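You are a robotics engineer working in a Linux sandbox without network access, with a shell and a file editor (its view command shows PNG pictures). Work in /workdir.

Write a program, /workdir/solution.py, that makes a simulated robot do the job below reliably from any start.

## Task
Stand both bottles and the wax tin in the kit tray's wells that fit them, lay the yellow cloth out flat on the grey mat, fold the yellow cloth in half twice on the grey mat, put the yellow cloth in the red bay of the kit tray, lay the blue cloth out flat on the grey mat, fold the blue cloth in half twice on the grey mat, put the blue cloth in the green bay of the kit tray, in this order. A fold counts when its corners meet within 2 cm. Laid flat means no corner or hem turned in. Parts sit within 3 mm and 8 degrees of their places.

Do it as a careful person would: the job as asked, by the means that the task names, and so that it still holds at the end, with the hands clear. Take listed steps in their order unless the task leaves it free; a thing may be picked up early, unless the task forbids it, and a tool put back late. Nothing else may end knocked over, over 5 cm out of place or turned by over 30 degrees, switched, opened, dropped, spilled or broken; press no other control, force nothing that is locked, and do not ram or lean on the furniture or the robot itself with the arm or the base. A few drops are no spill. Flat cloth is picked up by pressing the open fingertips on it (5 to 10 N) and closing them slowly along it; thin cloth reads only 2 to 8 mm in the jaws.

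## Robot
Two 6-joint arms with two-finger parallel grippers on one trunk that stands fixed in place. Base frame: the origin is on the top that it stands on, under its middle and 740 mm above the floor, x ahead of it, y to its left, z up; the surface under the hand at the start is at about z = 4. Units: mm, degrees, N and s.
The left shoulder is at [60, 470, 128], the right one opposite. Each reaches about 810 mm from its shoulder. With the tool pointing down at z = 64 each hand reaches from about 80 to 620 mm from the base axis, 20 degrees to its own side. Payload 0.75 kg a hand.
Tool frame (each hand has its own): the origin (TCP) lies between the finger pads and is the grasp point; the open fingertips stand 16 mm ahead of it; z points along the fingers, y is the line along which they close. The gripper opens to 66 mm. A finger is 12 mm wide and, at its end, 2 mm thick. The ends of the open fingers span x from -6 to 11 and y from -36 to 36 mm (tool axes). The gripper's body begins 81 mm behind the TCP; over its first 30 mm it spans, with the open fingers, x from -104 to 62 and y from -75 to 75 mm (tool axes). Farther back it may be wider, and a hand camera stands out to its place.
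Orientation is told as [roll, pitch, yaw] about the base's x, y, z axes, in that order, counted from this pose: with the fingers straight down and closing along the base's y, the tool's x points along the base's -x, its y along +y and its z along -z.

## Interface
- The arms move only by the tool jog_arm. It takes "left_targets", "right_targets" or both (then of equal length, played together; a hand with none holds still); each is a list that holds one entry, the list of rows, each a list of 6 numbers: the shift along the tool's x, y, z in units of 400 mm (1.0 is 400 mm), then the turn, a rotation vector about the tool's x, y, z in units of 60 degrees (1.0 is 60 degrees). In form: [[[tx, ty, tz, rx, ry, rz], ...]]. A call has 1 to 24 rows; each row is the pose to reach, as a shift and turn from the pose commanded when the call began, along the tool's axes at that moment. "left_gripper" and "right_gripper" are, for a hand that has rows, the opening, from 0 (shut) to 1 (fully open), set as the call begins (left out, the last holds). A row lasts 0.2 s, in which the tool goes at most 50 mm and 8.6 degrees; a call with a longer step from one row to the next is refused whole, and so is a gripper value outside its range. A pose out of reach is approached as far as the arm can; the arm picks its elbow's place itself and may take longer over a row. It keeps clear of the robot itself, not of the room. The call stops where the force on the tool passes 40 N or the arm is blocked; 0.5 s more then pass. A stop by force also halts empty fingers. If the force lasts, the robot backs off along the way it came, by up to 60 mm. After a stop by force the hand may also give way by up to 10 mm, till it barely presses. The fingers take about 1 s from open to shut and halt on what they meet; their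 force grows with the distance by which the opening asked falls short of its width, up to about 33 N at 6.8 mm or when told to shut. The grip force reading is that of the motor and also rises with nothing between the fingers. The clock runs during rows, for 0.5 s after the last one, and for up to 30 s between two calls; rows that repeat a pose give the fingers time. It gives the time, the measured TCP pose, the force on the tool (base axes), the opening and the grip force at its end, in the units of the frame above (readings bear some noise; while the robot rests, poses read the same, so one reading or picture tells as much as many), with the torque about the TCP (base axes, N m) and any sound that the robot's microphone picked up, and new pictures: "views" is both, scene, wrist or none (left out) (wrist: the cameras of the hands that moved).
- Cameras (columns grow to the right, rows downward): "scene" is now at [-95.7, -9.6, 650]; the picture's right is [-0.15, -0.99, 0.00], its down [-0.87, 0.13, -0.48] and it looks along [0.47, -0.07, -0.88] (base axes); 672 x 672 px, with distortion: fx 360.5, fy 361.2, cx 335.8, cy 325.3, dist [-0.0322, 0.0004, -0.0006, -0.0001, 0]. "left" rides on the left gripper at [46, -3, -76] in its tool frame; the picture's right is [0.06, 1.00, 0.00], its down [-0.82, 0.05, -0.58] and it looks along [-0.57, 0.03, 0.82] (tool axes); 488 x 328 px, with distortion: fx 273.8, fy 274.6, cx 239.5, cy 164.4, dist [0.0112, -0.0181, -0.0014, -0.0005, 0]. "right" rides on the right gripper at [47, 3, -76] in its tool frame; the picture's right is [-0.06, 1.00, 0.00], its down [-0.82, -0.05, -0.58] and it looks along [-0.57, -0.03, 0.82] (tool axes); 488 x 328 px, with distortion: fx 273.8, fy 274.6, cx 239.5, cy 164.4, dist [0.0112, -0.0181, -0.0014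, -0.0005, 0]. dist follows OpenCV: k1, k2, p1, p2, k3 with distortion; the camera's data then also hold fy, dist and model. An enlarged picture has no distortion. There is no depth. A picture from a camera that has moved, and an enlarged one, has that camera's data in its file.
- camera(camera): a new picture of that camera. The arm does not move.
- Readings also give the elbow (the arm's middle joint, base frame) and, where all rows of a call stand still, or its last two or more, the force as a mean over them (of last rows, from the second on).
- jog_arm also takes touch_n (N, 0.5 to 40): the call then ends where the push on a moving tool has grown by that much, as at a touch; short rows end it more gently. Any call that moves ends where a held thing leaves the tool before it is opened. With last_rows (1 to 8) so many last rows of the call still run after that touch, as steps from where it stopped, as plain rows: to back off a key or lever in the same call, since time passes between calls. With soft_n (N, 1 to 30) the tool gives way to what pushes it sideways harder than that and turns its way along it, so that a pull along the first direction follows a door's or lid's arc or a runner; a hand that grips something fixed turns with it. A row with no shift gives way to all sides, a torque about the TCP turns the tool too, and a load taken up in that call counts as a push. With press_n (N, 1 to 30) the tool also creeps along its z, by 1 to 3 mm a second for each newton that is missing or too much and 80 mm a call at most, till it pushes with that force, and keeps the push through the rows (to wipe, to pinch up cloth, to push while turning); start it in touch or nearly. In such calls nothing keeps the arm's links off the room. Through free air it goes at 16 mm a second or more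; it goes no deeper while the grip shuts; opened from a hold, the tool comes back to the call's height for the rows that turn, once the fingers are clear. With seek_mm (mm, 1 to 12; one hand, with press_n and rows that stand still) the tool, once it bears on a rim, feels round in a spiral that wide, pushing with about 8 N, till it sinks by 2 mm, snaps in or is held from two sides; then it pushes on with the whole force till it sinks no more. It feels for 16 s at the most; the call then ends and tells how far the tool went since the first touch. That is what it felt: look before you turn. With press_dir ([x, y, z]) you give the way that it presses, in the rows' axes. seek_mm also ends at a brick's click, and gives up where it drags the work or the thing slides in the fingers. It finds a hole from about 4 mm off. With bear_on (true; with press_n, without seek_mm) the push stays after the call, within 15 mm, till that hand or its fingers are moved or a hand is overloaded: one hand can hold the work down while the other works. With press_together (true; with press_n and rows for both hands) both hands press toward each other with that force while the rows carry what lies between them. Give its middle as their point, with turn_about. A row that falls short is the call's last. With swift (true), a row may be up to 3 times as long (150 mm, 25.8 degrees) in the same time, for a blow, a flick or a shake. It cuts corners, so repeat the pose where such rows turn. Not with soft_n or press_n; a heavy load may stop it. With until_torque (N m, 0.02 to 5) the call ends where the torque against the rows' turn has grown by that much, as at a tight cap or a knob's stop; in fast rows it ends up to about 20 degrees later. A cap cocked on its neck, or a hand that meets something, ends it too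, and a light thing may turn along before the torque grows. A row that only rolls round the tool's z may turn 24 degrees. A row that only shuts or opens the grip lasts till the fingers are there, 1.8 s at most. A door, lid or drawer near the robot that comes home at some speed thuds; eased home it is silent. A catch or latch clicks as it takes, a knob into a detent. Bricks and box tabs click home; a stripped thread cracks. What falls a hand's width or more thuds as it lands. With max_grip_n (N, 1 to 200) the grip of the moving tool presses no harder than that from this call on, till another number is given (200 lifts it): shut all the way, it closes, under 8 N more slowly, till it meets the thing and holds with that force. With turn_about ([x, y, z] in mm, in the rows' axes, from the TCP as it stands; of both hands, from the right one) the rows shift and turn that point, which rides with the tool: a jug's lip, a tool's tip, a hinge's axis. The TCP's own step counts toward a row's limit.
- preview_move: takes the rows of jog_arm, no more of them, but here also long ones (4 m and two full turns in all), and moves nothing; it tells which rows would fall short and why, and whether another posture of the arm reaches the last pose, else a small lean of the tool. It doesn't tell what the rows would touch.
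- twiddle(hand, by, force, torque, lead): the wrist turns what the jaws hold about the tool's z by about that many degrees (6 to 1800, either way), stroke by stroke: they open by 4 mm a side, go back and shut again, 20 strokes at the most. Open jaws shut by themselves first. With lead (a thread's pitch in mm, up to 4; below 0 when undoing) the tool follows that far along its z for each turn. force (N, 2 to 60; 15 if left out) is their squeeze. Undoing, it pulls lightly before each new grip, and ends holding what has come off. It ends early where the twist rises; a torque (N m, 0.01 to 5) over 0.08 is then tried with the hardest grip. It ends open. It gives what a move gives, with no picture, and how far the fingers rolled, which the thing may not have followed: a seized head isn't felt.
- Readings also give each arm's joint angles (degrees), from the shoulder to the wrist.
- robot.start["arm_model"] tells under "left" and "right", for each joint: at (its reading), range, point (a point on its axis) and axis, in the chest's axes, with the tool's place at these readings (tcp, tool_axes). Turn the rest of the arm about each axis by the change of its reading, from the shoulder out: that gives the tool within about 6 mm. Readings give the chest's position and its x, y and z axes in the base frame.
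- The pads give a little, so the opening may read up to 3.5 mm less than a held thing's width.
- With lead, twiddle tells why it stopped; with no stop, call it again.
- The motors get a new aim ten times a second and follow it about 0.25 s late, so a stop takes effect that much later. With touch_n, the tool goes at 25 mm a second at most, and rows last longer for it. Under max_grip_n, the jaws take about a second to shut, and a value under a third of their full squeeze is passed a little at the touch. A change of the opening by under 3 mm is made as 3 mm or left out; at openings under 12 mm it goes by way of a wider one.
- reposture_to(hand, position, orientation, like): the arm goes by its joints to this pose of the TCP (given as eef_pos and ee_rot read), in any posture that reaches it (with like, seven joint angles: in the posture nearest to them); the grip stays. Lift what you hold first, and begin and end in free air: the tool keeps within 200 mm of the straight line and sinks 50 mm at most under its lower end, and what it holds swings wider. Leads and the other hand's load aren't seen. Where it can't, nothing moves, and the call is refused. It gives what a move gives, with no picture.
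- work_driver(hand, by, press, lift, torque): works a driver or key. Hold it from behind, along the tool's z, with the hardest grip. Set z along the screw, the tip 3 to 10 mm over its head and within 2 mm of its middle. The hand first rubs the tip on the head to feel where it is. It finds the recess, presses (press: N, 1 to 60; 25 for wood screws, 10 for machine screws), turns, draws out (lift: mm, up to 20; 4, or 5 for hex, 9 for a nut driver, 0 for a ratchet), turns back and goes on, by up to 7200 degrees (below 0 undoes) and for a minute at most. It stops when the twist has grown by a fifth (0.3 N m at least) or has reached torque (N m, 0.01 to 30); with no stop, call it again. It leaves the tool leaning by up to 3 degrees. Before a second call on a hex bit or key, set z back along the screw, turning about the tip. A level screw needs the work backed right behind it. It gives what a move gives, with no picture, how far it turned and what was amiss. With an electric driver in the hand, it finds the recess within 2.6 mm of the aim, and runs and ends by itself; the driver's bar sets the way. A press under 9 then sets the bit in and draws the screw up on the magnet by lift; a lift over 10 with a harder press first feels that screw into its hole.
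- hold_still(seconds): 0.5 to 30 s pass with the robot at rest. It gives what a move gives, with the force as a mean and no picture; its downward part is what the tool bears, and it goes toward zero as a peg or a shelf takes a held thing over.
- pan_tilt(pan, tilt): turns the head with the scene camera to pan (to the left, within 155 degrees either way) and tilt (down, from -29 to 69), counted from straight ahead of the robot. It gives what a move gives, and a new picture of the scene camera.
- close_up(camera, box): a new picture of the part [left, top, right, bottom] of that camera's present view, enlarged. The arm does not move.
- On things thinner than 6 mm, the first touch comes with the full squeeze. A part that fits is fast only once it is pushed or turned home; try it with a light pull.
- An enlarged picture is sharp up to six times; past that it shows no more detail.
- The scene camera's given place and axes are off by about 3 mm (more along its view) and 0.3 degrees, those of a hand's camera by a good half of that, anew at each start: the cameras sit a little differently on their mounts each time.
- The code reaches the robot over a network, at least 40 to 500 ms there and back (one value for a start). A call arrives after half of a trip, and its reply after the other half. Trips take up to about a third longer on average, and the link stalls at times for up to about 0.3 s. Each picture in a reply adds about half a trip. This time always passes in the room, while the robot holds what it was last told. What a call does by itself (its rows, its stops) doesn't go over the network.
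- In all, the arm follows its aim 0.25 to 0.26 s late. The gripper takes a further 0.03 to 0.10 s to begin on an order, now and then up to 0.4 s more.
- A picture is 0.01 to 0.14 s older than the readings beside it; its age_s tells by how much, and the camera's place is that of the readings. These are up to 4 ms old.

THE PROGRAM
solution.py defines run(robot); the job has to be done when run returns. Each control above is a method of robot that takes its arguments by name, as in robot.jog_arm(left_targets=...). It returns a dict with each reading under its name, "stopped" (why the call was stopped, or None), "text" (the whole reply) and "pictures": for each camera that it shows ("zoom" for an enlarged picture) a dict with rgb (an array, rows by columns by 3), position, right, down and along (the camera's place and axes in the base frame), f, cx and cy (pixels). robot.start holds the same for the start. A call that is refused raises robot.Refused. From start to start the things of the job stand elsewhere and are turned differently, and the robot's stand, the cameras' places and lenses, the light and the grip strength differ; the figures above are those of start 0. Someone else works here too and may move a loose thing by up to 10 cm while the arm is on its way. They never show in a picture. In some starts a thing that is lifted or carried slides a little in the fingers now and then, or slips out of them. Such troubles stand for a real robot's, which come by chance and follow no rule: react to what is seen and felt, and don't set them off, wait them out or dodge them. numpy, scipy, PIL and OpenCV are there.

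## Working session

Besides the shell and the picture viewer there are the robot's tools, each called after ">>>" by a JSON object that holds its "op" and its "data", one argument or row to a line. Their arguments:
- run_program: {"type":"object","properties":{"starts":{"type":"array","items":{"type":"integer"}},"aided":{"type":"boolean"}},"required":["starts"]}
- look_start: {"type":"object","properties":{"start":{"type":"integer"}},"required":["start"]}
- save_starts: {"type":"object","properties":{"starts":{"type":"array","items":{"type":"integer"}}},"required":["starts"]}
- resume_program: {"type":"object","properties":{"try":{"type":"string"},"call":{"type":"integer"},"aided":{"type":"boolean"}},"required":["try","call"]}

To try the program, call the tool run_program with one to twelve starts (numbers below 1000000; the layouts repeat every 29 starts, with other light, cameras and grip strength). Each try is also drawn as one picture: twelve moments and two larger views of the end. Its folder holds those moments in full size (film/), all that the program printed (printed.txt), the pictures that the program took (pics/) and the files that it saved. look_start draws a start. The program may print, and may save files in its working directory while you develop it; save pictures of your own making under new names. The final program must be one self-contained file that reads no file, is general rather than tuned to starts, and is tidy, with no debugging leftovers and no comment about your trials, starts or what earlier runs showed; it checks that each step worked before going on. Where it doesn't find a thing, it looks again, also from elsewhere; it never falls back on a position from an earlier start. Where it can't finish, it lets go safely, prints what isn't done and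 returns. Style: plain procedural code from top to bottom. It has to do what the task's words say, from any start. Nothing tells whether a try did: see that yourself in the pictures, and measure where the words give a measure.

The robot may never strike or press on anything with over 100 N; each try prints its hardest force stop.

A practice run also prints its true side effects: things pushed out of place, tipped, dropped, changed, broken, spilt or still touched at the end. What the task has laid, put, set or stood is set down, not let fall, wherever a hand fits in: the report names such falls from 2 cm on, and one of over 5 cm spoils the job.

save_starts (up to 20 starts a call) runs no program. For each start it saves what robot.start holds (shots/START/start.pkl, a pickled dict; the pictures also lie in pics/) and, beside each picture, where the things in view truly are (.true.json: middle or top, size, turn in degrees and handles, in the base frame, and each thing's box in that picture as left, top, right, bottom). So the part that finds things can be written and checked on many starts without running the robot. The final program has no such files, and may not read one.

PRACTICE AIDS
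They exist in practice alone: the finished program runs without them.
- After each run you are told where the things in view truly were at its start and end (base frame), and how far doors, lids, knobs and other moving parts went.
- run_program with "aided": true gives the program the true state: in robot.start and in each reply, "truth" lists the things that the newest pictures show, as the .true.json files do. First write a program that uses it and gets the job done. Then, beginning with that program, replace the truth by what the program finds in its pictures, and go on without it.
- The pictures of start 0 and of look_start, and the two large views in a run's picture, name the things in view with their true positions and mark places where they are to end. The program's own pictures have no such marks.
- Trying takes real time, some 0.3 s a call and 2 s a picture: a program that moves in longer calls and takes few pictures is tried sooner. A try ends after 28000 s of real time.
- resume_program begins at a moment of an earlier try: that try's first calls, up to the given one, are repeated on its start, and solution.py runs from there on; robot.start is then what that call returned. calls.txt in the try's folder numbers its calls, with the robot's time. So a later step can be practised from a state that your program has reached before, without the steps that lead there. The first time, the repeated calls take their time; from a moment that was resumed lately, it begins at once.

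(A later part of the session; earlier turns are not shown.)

```bash
cd /workdir; wc -l src/*.py; ls dev | tr '\n' ' '; cat src/p1_base.py
```

```text
  331 src/p1_base.py
  338 src/p2_sight.py
  327 src/p3_items.py
  116 src/p4_cloth.py
  239 src/p5_hold.py
  218 src/p6_spread.py
  141 src/p7_fold.py
 1710 total
a.py bl.py build.sh cal.pkl check.py common.py e1.py e10.py e11.py e12.py e13.py e14.py e15.py e16.py e17.py e18.py e19.py e2.py e20.py e21.py e3.py e4.py e5.py e6.py e7.py e8.py e9.py ears.py ed.py edge.py f.py f1.py f1b.py f1c.py f1d.py f2.py fe.py fr.py fs.py g.sh geo.py gl.py hang.py harness.py it.py keys.py kin0.py lays.py lib0.py load.py log1.py m.py mont.py pairs.py pairs2.py pin.py plot.py pr.py q.py replay.py resume.py rs.py s.py seq.sh seq2.py sh.py shapes.pkl sim.py sp.py sq.py src_013 src_018 src_020 src_021 src_022 src_023 src_023b src_024 src_025 src_026 st.py t1.py t10.py t11.py t12.py t13.py t14.py t15.py t16.py t17.py t18.py t19.py t2.py t3.py t4.py t5.py t6.py t7.py t8.py t9.py tips.py tr.py tr12.py tr12b.py tr2.py v1.py v12.py v12b.py v12c.py v2.py v3.py w.py wr.py z.py zz.py """Stock the care kit: stand the bottles and the tin in their wells, then spread, fold and stow both cloths.

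Lengths are in mm and angles in degrees. A hand's pose is [x, y, z, yaw, lean x, lean y]: the place of the
TCP, the heading that its camera faces, and the way that the fingers lean from straight down.
"""
import cv2
import numpy as np
from scipy.ndimage import gaussian_filter1d, minimum_filter1d
from scipy.optimize import least_squares
from scipy.spatial.transform import Rotation

HANDS = ("left", "right")
SIDE = {"left": 1.0, "right": -1.0}
FINGERS_DOWN = np.diag([-1.0, 1.0, -1.0])
REAL_JOINTS = [0, 1, 3, 4, 5, 6]
FULL_GAP = 66.0
TIP = 16.0

state = {}


class GiveUp(Exception):
    """A step cannot be finished."""


class Setback(Exception):
    """A move with cloth went wrong: let go, look again and go on from what is seen."""


# ---------------------------------------------------------------- geometry

def wrap(angle, period=360.0):
    return (angle + period / 2) % period - period / 2


def unit(vector):
    return np.asarray(vector, float) / max(np.linalg.norm(vector), 1e-9)


def heading(vector):
    return np.degrees(np.arctan2(vector[1], vector[0]))


def toward(angle):
    return np.array([np.cos(np.radians(angle)), np.sin(np.radians(angle))])


def distance(a, b):
    return np.linalg.norm(np.asarray(a, float)[:2] - np.asarray(b, float)[:2])


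def turn_y(angle):
    c, s = toward(angle)
    return np.array([[c, 0, s], [0, 1, 0], [-s, 0, c]])


def turn_z(angle):
    c, s = toward(angle)
    return np.array([[c, -s, 0], [s, c, 0], [0, 0, 1]])


def turn_by(vector):
    return cv2.Rodrigues(np.radians(np.asarray(vector, float)))[0]


def pose(place, z, yaw=0.0, lean=(0.0, 0.0)):
    return np.array([place[0], place[1], z, yaw, lean[0], lean[1]], float)


def shifted(p, by):
    return p + np.r_[by, np.zeros(6 - len(by))]


def at_height(p, z):
    return np.r_[p[:2], z, p[3:]]


def axes_of(p):
    return turn_by([p[5], -p[4], 0]) @ turn_z(p[3]) @ FINGERS_DOWN


# ---------------------------------------------------------------- kinematics

def arm_from_model(start, hand):
    """Link lengths of an arm. Its errors (joint zeros, seat, camera mount) are found by calibrate_hand."""
    model = start["arm_model"][hand]
    points = np.array(model["point"])
    upper = points[3] - points[1]
    return {"shoulder": points[1] + start["chest position"],
            "upper": np.linalg.norm(upper),
            "crook": heading([upper[2], upper[:2] @ toward(-SIDE[hand] * model["at"][0])]) - model["at"][1],
            "fore": np.linalg.norm(points[5] - points[3]),
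            "hand": np.linalg.norm(np.array(model["tcp"]) - points[5]),
            "range": np.array(model["range"])[REAL_JOINTS],
            "errors": np.zeros(17)}


def forward(hand, q):
    """Place and axes of the tool that the joint angles q stand for."""
    arm, s = state["arm"][hand], -SIDE[hand]
    waist = turn_z(s * q[0])
    fore = waist @ turn_y(q[1] + q[2])
    axes = fore @ turn_z(s * q[3]) @ turn_y(q[4]) @ turn_z(s * q[5])
    elbow = arm["shoulder"] + arm["upper"] * (waist @ turn_y(q[1] + arm["crook"]))[:, 2]
    return elbow + arm["fore"] * fore[:, 2] + arm["hand"] * axes[:, 2], axes


def inverse(hand, place, axes):
    """Joint angles (elbow up) for a tool pose, and by how much the wrist is within the arm's reach."""
    arm, s = state["arm"][hand], -SIDE[hand]
    wrist = place - arm["hand"] * axes[:, 2] - arm["shoulder"]
    a, b, far = arm["upper"], arm["fore"], np.linalg.norm(wrist)
    slope = np.degrees(np.arccos(wrist[2] / far))
    upper = slope - np.degrees(np.arccos(np.clip((a * a + far * far - b * b) / (2 * a * far), -1, 1)))
    fore = slope + np.degrees(np.arccos(np.clip((b * b + far * far - a * a) / (2 * b * far), -1, 1)))
    rest = (turn_z(heading(wrist)) @ turn_y(fore)).T @ axes
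    q = [s * heading(wrist), upper - arm["crook"], fore - upper + arm["crook"], s * heading(rest[:, 2]),
         np.degrees(np.arccos(np.clip(rest[2, 2], -1, 1))), s * heading([-rest[2, 0], rest[2, 1]])]
    return np.array(q), a + b - far


def true_tool(hand, q, errors=None):
    """Where the tool truly is when the joints read q."""
    arm = state["arm"][hand]
    errors = arm["errors"] if errors is None else errors
    place, axes = forward(hand, q + errors[:6])
    seat = turn_by([errors[9], errors[10], 0])
    return arm["shoulder"] + errors[6:9] + seat @ (place - arm["shoulder"]), seat @ axes


def joints_for(hand, p):
    """The joint readings at which the tool truly has the pose p, and the reach that is left."""
    arm = state["arm"][hand]
    errors = arm["errors"]
    seat = turn_by([errors[9], errors[10], 0])
    place = arm["shoulder"] + seat.T @ (p[:3] - arm["shoulder"] - errors[6:9])
    q, spare = inverse(hand, place, seat.T @ axes_of(p))
    return q - errors[:6], spare


def reachable(hand, p, spare=10.0):
    q, left_over = joints_for(hand, p)
    limits = state["arm"][hand]["range"]
    return bool(left_over > spare and q[4] > 18 and abs(q[3]) < 95
                and np.all(q > limits[:, 0] + 4) and np.all(q < limits[:, 1] - 4))


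def outward(hand, place):
    """Heading from the hand's shoulder to a place."""
    return heading(np.asarray(place)[:2] - state["arm"][hand]["shoulder"][:2])


def read_tool(hand):
    reply = state["reply"]
    axes = Rotation.from_euler("xyz", reply[hand + "_ee_rot"], degrees=True).as_matrix() @ FINGERS_DOWN
    return np.array(reply[hand + "_eef_pos"], float), axes


def read_joints(hand):
    return inverse(hand, *read_tool(hand))[0]


def pose_at(hand, q):
    """The hand's true pose at the joint readings q."""
    place, axes = true_tool(hand, q)
    lean = unit(axes[:2, 2]) * np.degrees(np.arccos(np.clip(-axes[2, 2], -1, 1)))
    upright = turn_by([-lean[1], lean[0], 0]) @ axes
    return facing(hand, np.r_[place, heading(-upright[:, 0]), lean])


def facing(hand, p):
    """The same pose, with its yaw counted the way round that the wrist can turn."""
    out = outward(hand, p)
    return np.r_[p[:3], out + wrap(p[3] - out), p[4:]]


def where(hand):
    return pose_at(hand, read_joints(hand))


def gap(hand):
    return state["reply"][hand + "_finger_gap"]


# ---------------------------------------------------------------- motion

def resync(hand):
    """Count the next rows from where the hand has got to."""
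    state["command"][hand] = read_tool(hand)
    state["aim"][hand] = where(hand)


def turn_vector(turn):
    return Rotation.from_matrix(turn).as_rotvec(degrees=True)


def rows_for(paths):
    """The place and axes to command for each pose of the paths, with rows put in where a step is too long."""
    rows = [{hand: state["command"][hand] for hand in paths}]
    for poses in zip(*paths.values()):
        last, steps = rows[-1], {}
        for hand, p in zip(paths, poses):
            place, axes = forward(hand, joints_for(hand, p)[0])
            steps[hand] = place - last[hand][0], turn_vector(axes @ last[hand][1].T)
        parts = 1 + int(max(max(np.linalg.norm(shift) / 48, np.linalg.norm(turn) / 8.3) for shift, turn in steps.values()))
        rows += [{hand: (last[hand][0] + share * shift, turn_by(share * turn) @ last[hand][1]) for hand, (shift, turn) in steps.items()}
                 for share in np.arange(1, parts + 1) / parts]
    return rows[1:]


def follow(paths, gaps=None, **options):
    """Play one pose a row for each hand in paths. Returns why the robot stopped early, or None."""
    views = options.pop("views", None)
    rows = rows_for(paths)
    for first in range(0, len(rows), 24):
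        order, batch = dict(options), rows[first:first + 24]
        for hand in paths:
            place, axes = state["command"][hand]
            order[hand + "_targets"] = [[np.r_[axes.T @ (row[hand][0] - place) / 400, turn_vector(axes.T @ row[hand][1]) / 60]
                                         .round(6).tolist() for row in batch]]
            if gaps and hand in gaps:
                order[hand + "_gripper"] = float(np.clip(gaps[hand] / FULL_GAP, 0, 1))
            if "press_n" in options and len(paths) == 1:
                order.setdefault("press_dir", (-axes_of(state["aim"][hand])[2]).round(4).tolist())
        if views and first + 24 >= len(rows):
            order["views"] = views
        state["reply"] = state["robot"].jog_arm(**order)
        stopped = state["reply"]["stopped"] or ("out of reach" if "hand out of reach" in state["reply"]["text"] else None)
        for hand, path in paths.items():
            state["command"][hand], state["aim"][hand] = batch[-1][hand], np.array(path[-1], float)
            if stopped or "press_n" in options:
                resync(hand)
        if stopped:
            return stopped
    return None


def turn_between(a, b):
    return np.degrees(np.arccos(np.clip((np.trace(axes_of(a).T @ axes_of(b)) - 1) / 2, -1, 1)))


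def rows_between(a, b, pace):
    """How many rows the way from one pose to another needs, as a fraction."""
    turn = max(turn_between(a, b), np.hypot(b[3] - a[3], np.linalg.norm(b[4:] - a[4:])))
    return max(np.linalg.norm(b[:3] - a[:3]) / pace, turn / 6.5, 0.01)


def move(routes, pace=40.0, rest=0, gaps=None, **options):
    """Take each hand along straight lines through its poses, pace mm a row; the hands keep in step."""
    routes = {hand: np.vstack([state["aim"][hand], route]) for hand, route in routes.items()}
    paths = {hand: [] for hand in routes}
    for leg in range(len(next(iter(routes.values()))) - 1):
        rows = int(np.ceil(max(rows_between(route[leg], route[leg + 1], pace) for route in routes.values())))
        for hand, route in routes.items():
            paths[hand] += list(np.linspace(route[leg], route[leg + 1], rows + 1)[1:])
    return follow({hand: path + path[-1:] * rest for hand, path in paths.items()}, gaps, **options)


def stay(hands, rows, gaps=None, **options):
    return follow({hand: [state["aim"][hand]] * rows for hand in hands}, gaps, **options)


def swing_path(hand, goal, rows):
    """Poses from the hand's aim to a goal, joint by joint and never lower than the ends."""
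    first, last = joints_for(hand, state["aim"][hand])[0], joints_for(hand, goal)[0]
    roll = state["reply"][hand + "_joint angles"][6]
    first[5] = np.clip(roll + wrap(first[5] - roll), -172, 172)
    path = np.array([pose_at(hand, q) for q in np.linspace(first, last, rows + 1)])
    path[:, 2] = np.maximum(path[:, 2], np.linspace(path[0, 2], path[-1, 2], rows + 1))
    path[0] = state["aim"][hand]
    return path


def swing_paths(goals):
    """Paths on which the hands swing to their goals, one waiting for the other if need be, and whether they keep clear."""
    for rows in (1, 2, 3, 4, 6, 8, 10, 12, 14, 16, 18, 21, 24, 28, 32, 40, 48, 64):
        paths = {hand: swing_path(hand, goal, rows) for hand, goal in goals.items()}
        if all(np.linalg.norm(b[:3] - a[:3]) < 42 and turn_between(a, b) < 6.5 for path in paths.values() for a, b in zip(path, path[1:])):
            break
    if len(goals) == 1:
        return paths, True
    needed = min(25, clearance(goals) - 4, clearance(state["aim"]) - 4)
    for lag in (0, 4, -4, 8, -8, 16, -16):
        steps = np.clip(np.arange(rows + abs(lag) + 1)[:, None] - [max(lag, 0), max(-lag, 0)], 0, rows)
        if all(clearance({"left": paths["left"][a], "right": paths["right"][b]}) > needed for a, b in steps[1::2]):
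            return {hand: paths[hand][steps[:, k]] for k, hand in enumerate(HANDS)}, True
    return paths, False


def travel(goals, gaps=None, **options):
    """Swing the hands to their goals through free air, by way of their own sides where they would meet."""
    paths, clear = swing_paths(goals)
    if not clear:
        aside = {hand: path[len(path) // 2] + [0, 110 * SIDE[hand], 40, 0, 0, 0] for hand, path in paths.items()}
        follow({hand: list(path[1:]) for hand, path in swing_paths(aside)[0].items()}, gaps)
        paths = swing_paths(goals)[0]
    return follow({hand: list(path[1:]) for hand, path in paths.items()}, gaps, **options)


def rest_pose(hand):
    place = state["arm"][hand]["shoulder"][:2] + [180, -30 * SIDE[hand]]
    return pose(place, 270, outward(hand, place))


def park(*hands):
    """Bring the hands out of the scene camera's way."""
    away = [hand for hand in hands if np.abs(state["aim"][hand] - rest_pose(hand)).max() > 5]
    if away and travel({hand: rest_pose(hand) for hand in away}):
        for hand in 2 * sorted(away, key=lambda hand: -SIDE[hand] * where(hand)[1]):
            move({hand: shifted(state["aim"][hand], [0, 0, np.clip(200 - where(hand)[2], 1, 60)])})
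            travel({hand: rest_pose(hand)})


def wake(robot):
    start = robot.start
    state.clear()
    state.update(robot=robot, reply=start, command={}, aim={}, arm={hand: arm_from_model(start, hand) for hand in HANDS})
    state["mount"] = {hand: hand_view(hand, start["pictures"][hand])["mount"] for hand in HANDS}
    for hand in HANDS:
        resync(hand)


def settle(goals, within=1.5, tries=2):
    """Correct the hands until their readings agree with the goals."""
    for _ in range(tries):
        off = {hand: goal for hand, goal in goals.items() if np.linalg.norm((goal - where(hand))[:3]) > within}
        if not off:
            return
        for hand in off:
            resync(hand)
        move(off)
```

```bash
cd /workdir; cat src/p5_hold.py
```

```text
# ---------------------------------------------------------------- holding cloth

HAND_BOXES = np.array([[[-20, -36, -45], [15, 36, 16]], [[-35, -62, -81], [30, 62, -45]], [[25, -24, -81], [66, 24, -58]],
                       [[-45, -75, -135], [68, 75, -81]], [[-122, -28, -150], [-45, 28, -81]],
                       [[-50, -50, -240], [50, 50, -135]]], float)
HAND_POINTS = np.vstack([np.stack(np.meshgrid(*np.linspace(*box, 4).T), -1).reshape(-1, 3) for box in HAND_BOXES])
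OPTION = {}


def clearance(poses):
    """Room between the two grippers."""
    room = []
    for a, b in ((poses["left"], poses["right"]), (poses["right"], poses["left"])):
        points = ((HAND_POINTS @ axes_of(a).T + a[:3] - b[:3]) @ axes_of(b))[:, None]
        outside = np.maximum(np.maximum(HAND_BOXES[:, 0] - points, points - HAND_BOXES[:, 1]), 0)
        room.append(np.linalg.norm(outside, axis=2).min())
    return min(room)


def surface(place):
    """Height of the top under a place: the mat or the table."""
    mat = state["mat"]
    local = turn_z(-mat[2])[:2, :2] @ (np.asarray(place)[:2] - mat[:2])
    return MAT_TOP if np.abs(local).max() < MAT_SIZE / 2 else 0.0


def tip_pose(point, yaw, lean=(0.0, 0.0)):
    """The pose whose fingertips are at point."""
    p = pose(point, point[2], yaw, lean)
    return shifted(p, -TIP * axes_of(p)[:, 2])


def tip_of(p):
    return p[:3] + TIP * axes_of(p)[:, 2]


def holding_pose(hand, point, yaw, tilt=(0.0, 0.0), least=(0.0, 0.0)):
    """Fingertips at point and leaning by least and by what the reach leaves of tilt, or away from the shoulder."""
    out = outward(hand, point)
    ways = [(lean, share) for lean in range(0, 76, 3) for share in (1, 0.85, 0.7, 0.5, 0.25, 0)[:6 if np.any(tilt) else 1]]
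    for lean, share in sorted(ways, key=lambda way: way[0] - 30 * way[1]):
        p = tip_pose(point, np.clip(yaw, out - 150, out + 150), lean * toward(out) + share * np.array(tilt) + least)
        if reachable(hand, p, 14) and (HAND_POINTS[64:] @ axes_of(p)[2]).min() + p[2] > 14:
            return p
    raise Setback("out of reach")


def holding_poses(points, yaws, tilts=None, least=0):
    """Poses for both hands, leaning apart by least, or as far as they need."""
    middle = np.mean(list(points.values()), 0)
    for apart in range(least, 45, 4):
        poses = {hand: holding_pose(hand, point, yaws[hand], tilts[hand] if tilts else (0, 0), apart * unit((middle - point)[:2]))
                 for hand, point in points.items()}
        if clearance(poses) > 16:
            return poses
    raise Setback("no room for both hands")


def pinch_pose(hand, place, yaw, least=0):
    """Both fingertips level on the top at place, or None if that is out of reach."""
    out = outward(hand, place)
    yaw = out + wrap(yaw - out)
    way = toward(yaw) * np.sign(toward(yaw) @ toward(out))
    for lean in range(least, 41, 4):
        slant = np.sin(np.radians(lean))
        p = tip_pose(np.r_[place[:2] + 12 * slant * way, surface(place) + 6 * slant], yaw, lean * way)
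        if reachable(hand, p, 14) and reachable(hand, shifted(p, [0, 0, 70]), 4):
            return p
    return None


def press(hands, rows, gaps=None, force=5, **options):
    stay(hands, rows, gaps, press_n=force, **options)


def descend(poses, heights, **options):
    """Come down over the poses by way of these heights, making up for the joints' lag on each leg."""
    for height in heights:
        for hand in poses:
            resync(hand)
        move({hand: shifted(p, [0, 0, height]) for hand, p in poses.items()}, pace=max(8, height * 1.5), **(options if height == heights[-1] else {}))


def jaw_line(p, inward):
    """The level direction along which the jaws close, counted the way that inward points."""
    line = unit(axes_of(p)[:2, 1])
    return line * np.sign(line @ inward)


def holds(hands):
    return all(gap(hand) > 0.55 for hand in hands)


def touch_down(poses, heights, force):
    """Come down on the poses until the fingertips press with that force. An arm is the stiffer the nearer its hand is."""
    descend(poses, heights)
    for hand in poses:
        resync(hand)
    move({hand: shifted(p, [0, 0, -distance(p, state["arm"][hand]["shoulder"]) ** 2 / 55000]) for hand, p in poses.items()}, pace=7)
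    for rows in (3, 2):
        press(poses, rows, force=force)


def braced(hand, p):
    """The pose from which a hand yields to p as it presses: it slips and tips away from its shoulder."""
    back = -0.45 * (distance(p, state["arm"][hand]["shoulder"]) / 520) ** 5 * toward(outward(hand, p))
    return shifted(p, np.r_[3.5 * back, 0, 0, back])


def wait_for_jaws(hands):
    """Wait until the closing fingers have come to rest."""
    for _ in range(5):
        before = [gap(hand) for hand in hands]
        stay(hands, 1, dict.fromkeys(hands, 0))
        if np.abs(np.subtract(before, [gap(hand) for hand in hands])).max() < 0.35:
            return


def pinch(poses, widths, inwards, force=7, sweep=1.0, bites=(0, 4, 10), least=0.55):
    """Press the open fingertips on the cloth; the inner one pins it while the outer one sweeps its edge up.

    A hand that feels less than least tries the next of the bites, leaning more on the finger that slid. Returns each hand's bite.
    """
    inwards = {hand: jaw_line(p, inwards[hand]) for hand, p in poses.items()}
    deeper, tilts, empty = dict.fromkeys(poses, 0), dict.fromkeys(poses, 1.2 * sweep), list(poses)
    travel(raised(poses, 70), widths)
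    for again, more in enumerate(bites):
        wider = {hand: min(widths[hand] + more, FULL_GAP) for hand in empty}
        if again:
            rise(empty, 14)
            stay(empty, 2, wider)
        touch_down({hand: shifted(braced(hand, poses[hand]), np.r_[sweep * more / 2 * inwards[hand], 0, 0, tilts[hand] * inwards[hand]])
                    for hand in empty}, (32, 14), force)
        before = {hand: where(hand) for hand in empty}
        follow({hand: [shifted(before[hand], np.r_[sweep * (wider[hand] / 2 + 3) * inwards[hand], -2] * share) for share in (0.7, 1, 1)]
                for hand in empty}, dict.fromkeys(empty, 0), press_n=force)
        wait_for_jaws(empty)
        print("   PINCH", more, [(hand[0], gap(hand), round((where(hand) - before[hand])[:2] @ inwards[hand]), "at %.1f z %.1f tilt %.1f" % ((before[hand] - poses[hand])[:2] @ inwards[hand], tip_of(before[hand])[2], np.degrees(axes_of(before[hand])[2, 1] * np.sign(axes_of(before[hand])[:2, 1] @ inwards[hand])))) for hand in empty])
        deeper.update(dict.fromkeys(empty, more))
        empty = [hand for hand in empty if gap(hand) < least]
        if not empty:
            return deeper
        for hand in empty:
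            tilts[hand] += (1.2 if again else 2) * (1 if holds([hand]) else np.sign((where(hand) - before[hand])[:2] @ inwards[hand]))
    raise Setback("the cloth was not caught")


def carry(*steps, **options):
    """Move the hands that hold cloth through steps, each of which holds a pose for each hand."""
    stopped = move({hand: [step[hand] for step in steps] for hand in steps[0]}, **options)
    if stopped or not all(gap(hand) > 0.15 for hand in steps[0]):
        raise Setback(stopped or "the cloth slipped out")


def raised(poses, by):
    return {hand: shifted(p, [0, 0, by]) for hand, p in poses.items()}


def rise(hands, by=80):
    move({hand: shifted(state["aim"][hand], [0, 0, by]) for hand in hands}, pace=20)


def let_go():
    """Lower what the hands still hold, open them and draw them up."""
    for hand in HANDS:
        resync(hand)
    for hand in HANDS:
        point, p = tip_of(where(hand)), where(hand)
        if holds([hand]) and gap(hand) < 14 and point[2] > 45:
            move({hand: shifted(p, [0, 0, 40 - point[2]])}, pace=25)
    stay(HANDS, 3, dict.fromkeys(HANDS, 30))
    move({hand: at_height(state["aim"][hand], max(state["aim"][hand][2], 140)) for hand in HANDS}, pace=25)


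def glide(poses, by):
    """Shift the hands from the poses at a steady height. A soft joint that turns back lets the hand sag at first."""
    for share, sag in ((1 / 3, 5.5), (2 / 3, 2), (1, 0)):
        for hand in poses:
            resync(hand)
        move({hand: shifted(p, np.r_[share * by[hand], sag * np.clip(0.2 - unit(by[hand]) @ toward(outward(hand, p)), 0, 1)])
              for hand, p in poses.items()}, pace=8)


def set_down(poses, inwards, stroke, width=13):
    """Bring the held edges down to their poses, open the jaws to width and slide them off outwards."""
    descend(poses, (8, 0))
    stay(poses, 2, dict.fromkeys(poses, width))
    glide(poses, {hand: -(stroke + 8) * jaw_line(p, inwards[hand]) for hand, p in poses.items()})
    rise(poses, 70)


def flat_pinch(hand, place, line):
    """The handiest pose with both fingertips on the top at place and the jaws along line."""
    ways = [p for p in (pinch_pose(hand, place, heading(line) + turn) for turn in (90, -90)) if p is not None]
    if not ways:
        raise Setback("out of reach")
    return min(ways, key=lambda p: abs(p[3] - outward(hand, place)))


def iron(tip, hand, start):
    """Stroke a corner flat from so far inside it, just over the cloth, while the other hand holds the cloth down."""
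    other, inward = HANDS[hand == "left"], tip["inward"]
    stroking, holding = flat_pinch(hand, tip["place"] + start * inward, inward), flat_pinch(other, tip["place"] + 280 * inward, inward)
    if travel(raised({hand: stroking, other: holding}, 45), dict.fromkeys(HANDS, 0)):
        raise Setback("the way was blocked")
    touch_down({other: holding}, (20,), 3)
    press([other], 3, force=12, bear_on=True)
    stroking = raised({hand: stroking}, OPTION["iron"])
    descend(stroking, (20, 7, 0))
    z = where(hand)[2] - stroking[hand][2]
    glide(stroking, {hand: -(start - 3) * inward})
    print("   STROKE", round(z, 1), round(where(hand)[2] - stroking[hand][2], 1), round((tip_of(where(hand))[:2] - tip["place"]) @ inward))
    press([hand], 4, force=3)
    resync(other)
    rise(HANDS, 70)


def slide(shape, by):
    """Press a closed fingertip of each hand on the flat cloth and draw it along."""
    ahead = shape["corners"].mean(0) + [85 * by[0] / np.abs(by).sum(), 0]
    places = {hand: ahead + [0, 100 * SIDE[hand]] for hand in HANDS}
    poses = {hand: flat_pinch(hand, places[hand], [0, 1]) for hand in HANDS}
    travel(raised(poses, 60), dict.fromkeys(poses, 0))
    touch_down(poses, (20,), 3)
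    move({hand: shifted(state["aim"][hand], by + 4 * unit(by)) for hand in poses}, pace=8, press_n=3)
    rise(poses, 60)


def pull_taut():
    """Draw the hands apart until the cloth between them is taut. Returns how far apart the fingertips then are."""
    for hand in ("left", "right", "left"):
        before = where(hand)
        apart = axes_of(state["aim"][hand]).T @ [0, SIDE[hand], 0]
        stay([hand], 14, press_n=2, press_dir=apart.round(4).tolist())
        if distance(before, where(hand)) < 25:
            break
    return distance(*[tip_of(where(hand)) for hand in HANDS])
```

```bash
cd /workdir; cat src/p7_fold.py; cat dev/e21.py
```

```text
# ---------------------------------------------------------------- folding and stowing a cloth

def span_along(shape, place, way):
    """How far the cloth reaches from place along way, backward and forward."""
    offset = shape["outline"] - place
    along = offset[np.abs(cross(way, offset)) < 6] @ way
    if not len(along):
        raise Setback("the cloth is not where it was")
    return np.array([np.median(along[along < along.min() + 10]), np.median(along[along > along.max() - 10])])


def edge_at(shape, place, inward):
    """Where the line through place along inward enters the cloth."""
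    return place + inward * span_along(shape, place, inward)[0]


def fold_flat(shape):
    """Lift the flat cloth by its middle line, so that its halves hang together, and draw it down with the fold away from the robot."""
    near_left, near_right, far_right, far_left = shape["corners"]
    back = unit(near_left + near_right - far_left - far_right)
    middles = {"left": (near_left + far_left) / 2, "right": (near_right + far_right) / 2}
    inwards = {hand: unit(middles[other] - middles[hand]) for hand, other in zip(HANDS, HANDS[::-1])}
    places = {hand: edge_at(shape, middles[hand], inwards[hand]) + 14 * inwards[hand] for hand in HANDS}
    grips = {hand: pinch_pose(hand, places[hand], heading(inwards[hand])) for hand in HANDS}
    if any(p is None for p in grips.values()):
        raise Setback("out of reach")
    pinch(grips, dict.fromkeys(HANDS, OPTION["pleat"]), dict.fromkeys(HANDS, back), 10, 0, (0,))
    middle, half, turn = np.mean(list(places.values()), 0), distance(*places.values()) / 2, wrap(180 - heading(back))

    def held(centre, z, share=1.0, tilt=0.0):
        return holding_poses({hand: np.r_[centre + SIDE[hand] * half * toward(90 - (1 - share) * turn), MAT_TOP + z] for hand in HANDS},
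                             {hand: p[3] + share * turn for hand, p in grips.items()}, dict.fromkeys(HANDS, np.array([-tilt, 0])))

    back, hang = np.array([-1, 0]), 125 - OPTION["pleat"] / 2
    end = np.array([max(state["mat"][0] - 140, 215) + hang, state["mat"][1] - 20])
    start = end + (hang + 70) * back
    carry(held(middle, 70, 0), pace=15)
    for hand in HANDS:
        resync(hand)
    carry(held(middle, hang + 45, 0), held(start + 8 * back, hang + 45), pace=15, rest=2)
    for hand in HANDS:
        resync(hand)
    downs = held(end, 9, 1, 25)
    carry(held(start, hang + 16), held(end + (hang + 8) * back, hang - 16), held(end + 0.64 * hang * back, 0.6 * hang, 1, 8),
          held(end + 32 * back, 34, 1, 18), raised(downs, 12), pace=15)
    set_down(downs, dict.fromkeys(HANDS, back), 20)


def scoop(edge, inward, tilt, least=0.55, depth=34):
    """Take all layers of an edge with the right hand. Returns the hand's pose, and the place of the cloth that it pins."""
    p = flat_pinch("right", edge + inward * (depth - 8) / 2, inward)
    deeper = pinch({"right": shifted(p, np.r_[0, 0, 0, 0, (tilt - 1.2) * inward])}, {"right": depth + 8}, {"right": inward}, 10, 1, (0, 0, 4), least)["right"]
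    return p, edge + (depth + deeper) * inward


def fold_again(shape):
    """Lay one end of the folded cloth on its other end."""
    near_left, near_right, far_right, far_left = shape["corners"]
    start, end = near_right + OPTION["from"] * unit(far_right - near_right), near_left + OPTION["from"] * unit(far_left - near_left)
    if OPTION["way"] == "R":
        start, end = end, start
    way = unit(end - start)
    start, end = edge_at(shape, start, way), edge_at(shape, end, -way)
    p, held = scoop(start, way, OPTION["tilt"], 1.85)
    depth = distance(start, held)
    goal = end - (depth - OPTION["over"]) * way
    tilt = 28 if OPTION["way"] == "R" else 0

    def swung(share, z):
        place = held + (1 - np.cos(np.pi * share)) / 2 * (goal - held)
        return {"right": holding_pose("right", np.r_[place, MAT_TOP + z], p[3], -tilt * np.clip(2 * share - 0.5, 0, 1) * way)}

    down = swung(1, OPTION["low"] + (3 if tilt else 0))
    carry(*[swung(share, 6 + 0.44 * distance(held, goal) * np.sin(np.pi * share)) for share in (0.12, 0.25, 0.37, 0.5, 0.63, 0.75)],
          raised(down, 22), pace=15)
    width = 13 if tilt else OPTION["open"]
    descend(down, (8, 0), views="wrist")
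    watch("down", down)
    stay(down, 4, {"right": width}, views="wrist")
    glide(down, {"right": (depth + width / 2 + 2) * way})
    stay(down, 1, views="wrist")
    watch("off", down)
    rise(down, 70)


def even_up(shape, corner, hand, top):
    """Close the fingers on the open corner from both sides, which brings its four tips into line."""
    inward = unit(shape["corners"].mean(0) - shape["corners"][corner])
    across = toward(heading(inward) + 90)
    tip = shape["outline"][np.argmin(shape["outline"] @ inward)]
    for depth in range(OPTION["nose"], 8, -2):
        reach = span_along(shape, tip + (depth + 6) * inward, across)
        if np.ptp(reach) < 62:
            break
    place = tip + depth * inward + reach.mean() * across
    p = flat_pinch(hand, place, across)
    p = shifted(p, [0, 0, top - surface(place)])
    print("   NOSE", depth, np.ptp(reach).round())
    pinch({hand: p}, {hand: FULL_GAP}, {hand: across}, 5, 0, (0,))
    stay([hand], 1, views="wrist")
    note("nose", state["colour"])
    resync(hand)
    if OPTION["free"] == "lift":
        descend({hand: raised({hand: p}, 4)[hand]}, (10, 0))
        stay([hand], 3, {hand: 14})
    else:
        stay([hand], 5, {hand: 50}, press_n=2)
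    rise([hand], 70)


def stow(shape, felt):
    """Take the folded cloth by the side that faces its bay, and draw it in."""
    middle, bay = shape["corners"].mean(0), placed(BAYS[felt], state["tray"])
    back = unit(middle - bay)
    p, held = scoop(edge_at(shape, middle, back), back, 6)
    end = bay - back * (distance(middle, held) + OPTION["in"])
    carry({"right": holding_pose("right", np.r_[held - 25 * back, 55], p[3])}, {"right": holding_pose("right", np.r_[end + 130 * back, 72], p[3])}, pace=15)
    resync("right")
    down = facing("right", tip_pose(np.r_[end, TRAY_FLOOR + 12], p[3], -10 * back))
    carry({"right": holding_pose("right", np.r_[end + 60 * back, 62], p[3])}, raised({"right": down}, 20), pace=15)
    set_down({"right": down}, {"right": back}, 24, 26)


def see_stowed(colour, felt):
    """The shape of a cloth in or over its bay, or None."""
    park(*HANDS)
    locate_tray()
    bay = np.r_[placed(BAYS[felt], state["tray"]), state["tray"][2]]
    region = square_of(bay, np.array(BAY_SIZE) + 50, TRAY_TOP)
    shape = cloth_shape(scene_zoom(region), colour, TRAY_FLOOR + 6, region)
    return shape and squared_up(shape)


def take_back(shape, size):
    """Take a cloth out of its bay by a pleat, and trail it across the mat."""
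    line = toward(state["tray"][2] + 90)
    p = shifted(flat_pinch("right", shape["middle"], line), [0, 0, TRAY_FLOOR + 4])
    pinch({"right": p}, {"right": 44}, {"right": line}, 4, 0)
    trail("right", p, line, 20, size)
def note(tag,colour):
    if tag=='nose': scene_zoom(np.array([[*(tip_of(where(h))[:2]+[a,b]),z] for h in HANDS if where(h)[2]<100 for a in (-100,100) for b in (-100,100) for z in (0,50)]))
    c=own(colour)[state['order']]; d=lambda i,j,n=3:round(float(np.linalg.norm((c[i]-c[j])[:n])))
    far=[max(d(i,j,n) for i in range(4) for j in range(i)) for n in (2,3)]
    print('   OWN',tag,c.round().astype(int).tolist(),'t=%d'%state['reply']['time'],{'flat':'','one':[d(0,3,2),d(1,2,2)]}.get(tag,far))
    return max(d(0,3,2),d(1,2,2)) if tag=='one' else far[0]
def watch(tag,down):
    c=own(state['colour'])[state['order']]
    print('   WATCH',tag,gap('right'),'off',(tip_of(where('right'))-tip_of(down['right'])).round(1),'lean',down['right'][4:].round(),c.round().astype(int).tolist())
def attempt(colour,felt,doubled):
    shape=spread(colour,doubled)
    c=own(colour); state['order']=[int(np.argmin([distance(p,q) for p in c])) for q in shape['corners']]; note('flat',colour)
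    print('   FOLD1'); fold_flat(shape)
    shape=see_cloth(colour,3)
    if note('one',colour)>45: raise Setback('bad fold')
    print('   FOLD2'); fold_again(shape)
    shape=see_cloth(colour,5)
    if note('two',colour)>70: raise Setback('bad fold')
    corner=0 if OPTION['way']=='L' else 1
    print('   EVEN'); even_up(shape,corner,'left' if corner==0 else 'right',MAT_TOP)
    shape=see_cloth(colour,5); note('even',colour)
    print('   STOW'); locate_tray(); stow(shape,felt); shape=see_stowed(colour,felt); note('bay',colour)
    print('   INBAY',felt,(np.array(truth(colour+' cloth')['corners'])[:,:2]+state['shift'][:2]-placed(BAYS[felt],state['tray'])).round().astype(int).tolist())
    return shape
def run(robot):
    setup(robot); k=which(robot); n=0; shape=None
    for colour,felt,back in (('yellow',RED,0),('blue',GREEN,0),('blue',GREEN,1)):
        state['colour']=colour; doubled=False
        while True:
            if state['reply']['time']>640: return
            OPTION.update({'iron':5.5,'way':'LR'[(k+n)%3==0],'pleat':(44,36)[(k//2+n)%2],'tilt':(3.5,5.5)[(k//4+n)%2],'from':58,'over':0,'low':(8,11)[(k//3+n//2)%2],'open':(13,52,52)[(k//6+n+k//3)%3],
                           'nose':(22,16)[k//2%2],'free':('lift','slide')[(k+n//2)%2],'in':6}); n+=1
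            print('   CASE',k,colour,' '.join(f'{a}={b}' for a,b in OPTION.items()))
            try:
                if back and shape: print('   TAKEBACK'); back=0; take_back(shape,253.)
                locate_tray(); shape=attempt(colour,felt,doubled); break
            except (Setback,robot.Refused) as e:
                print('   SETBACK',e); let_go(); doubled=True
            except GiveUp as e:
                print('   GIVEUP',e); let_go(); return
```

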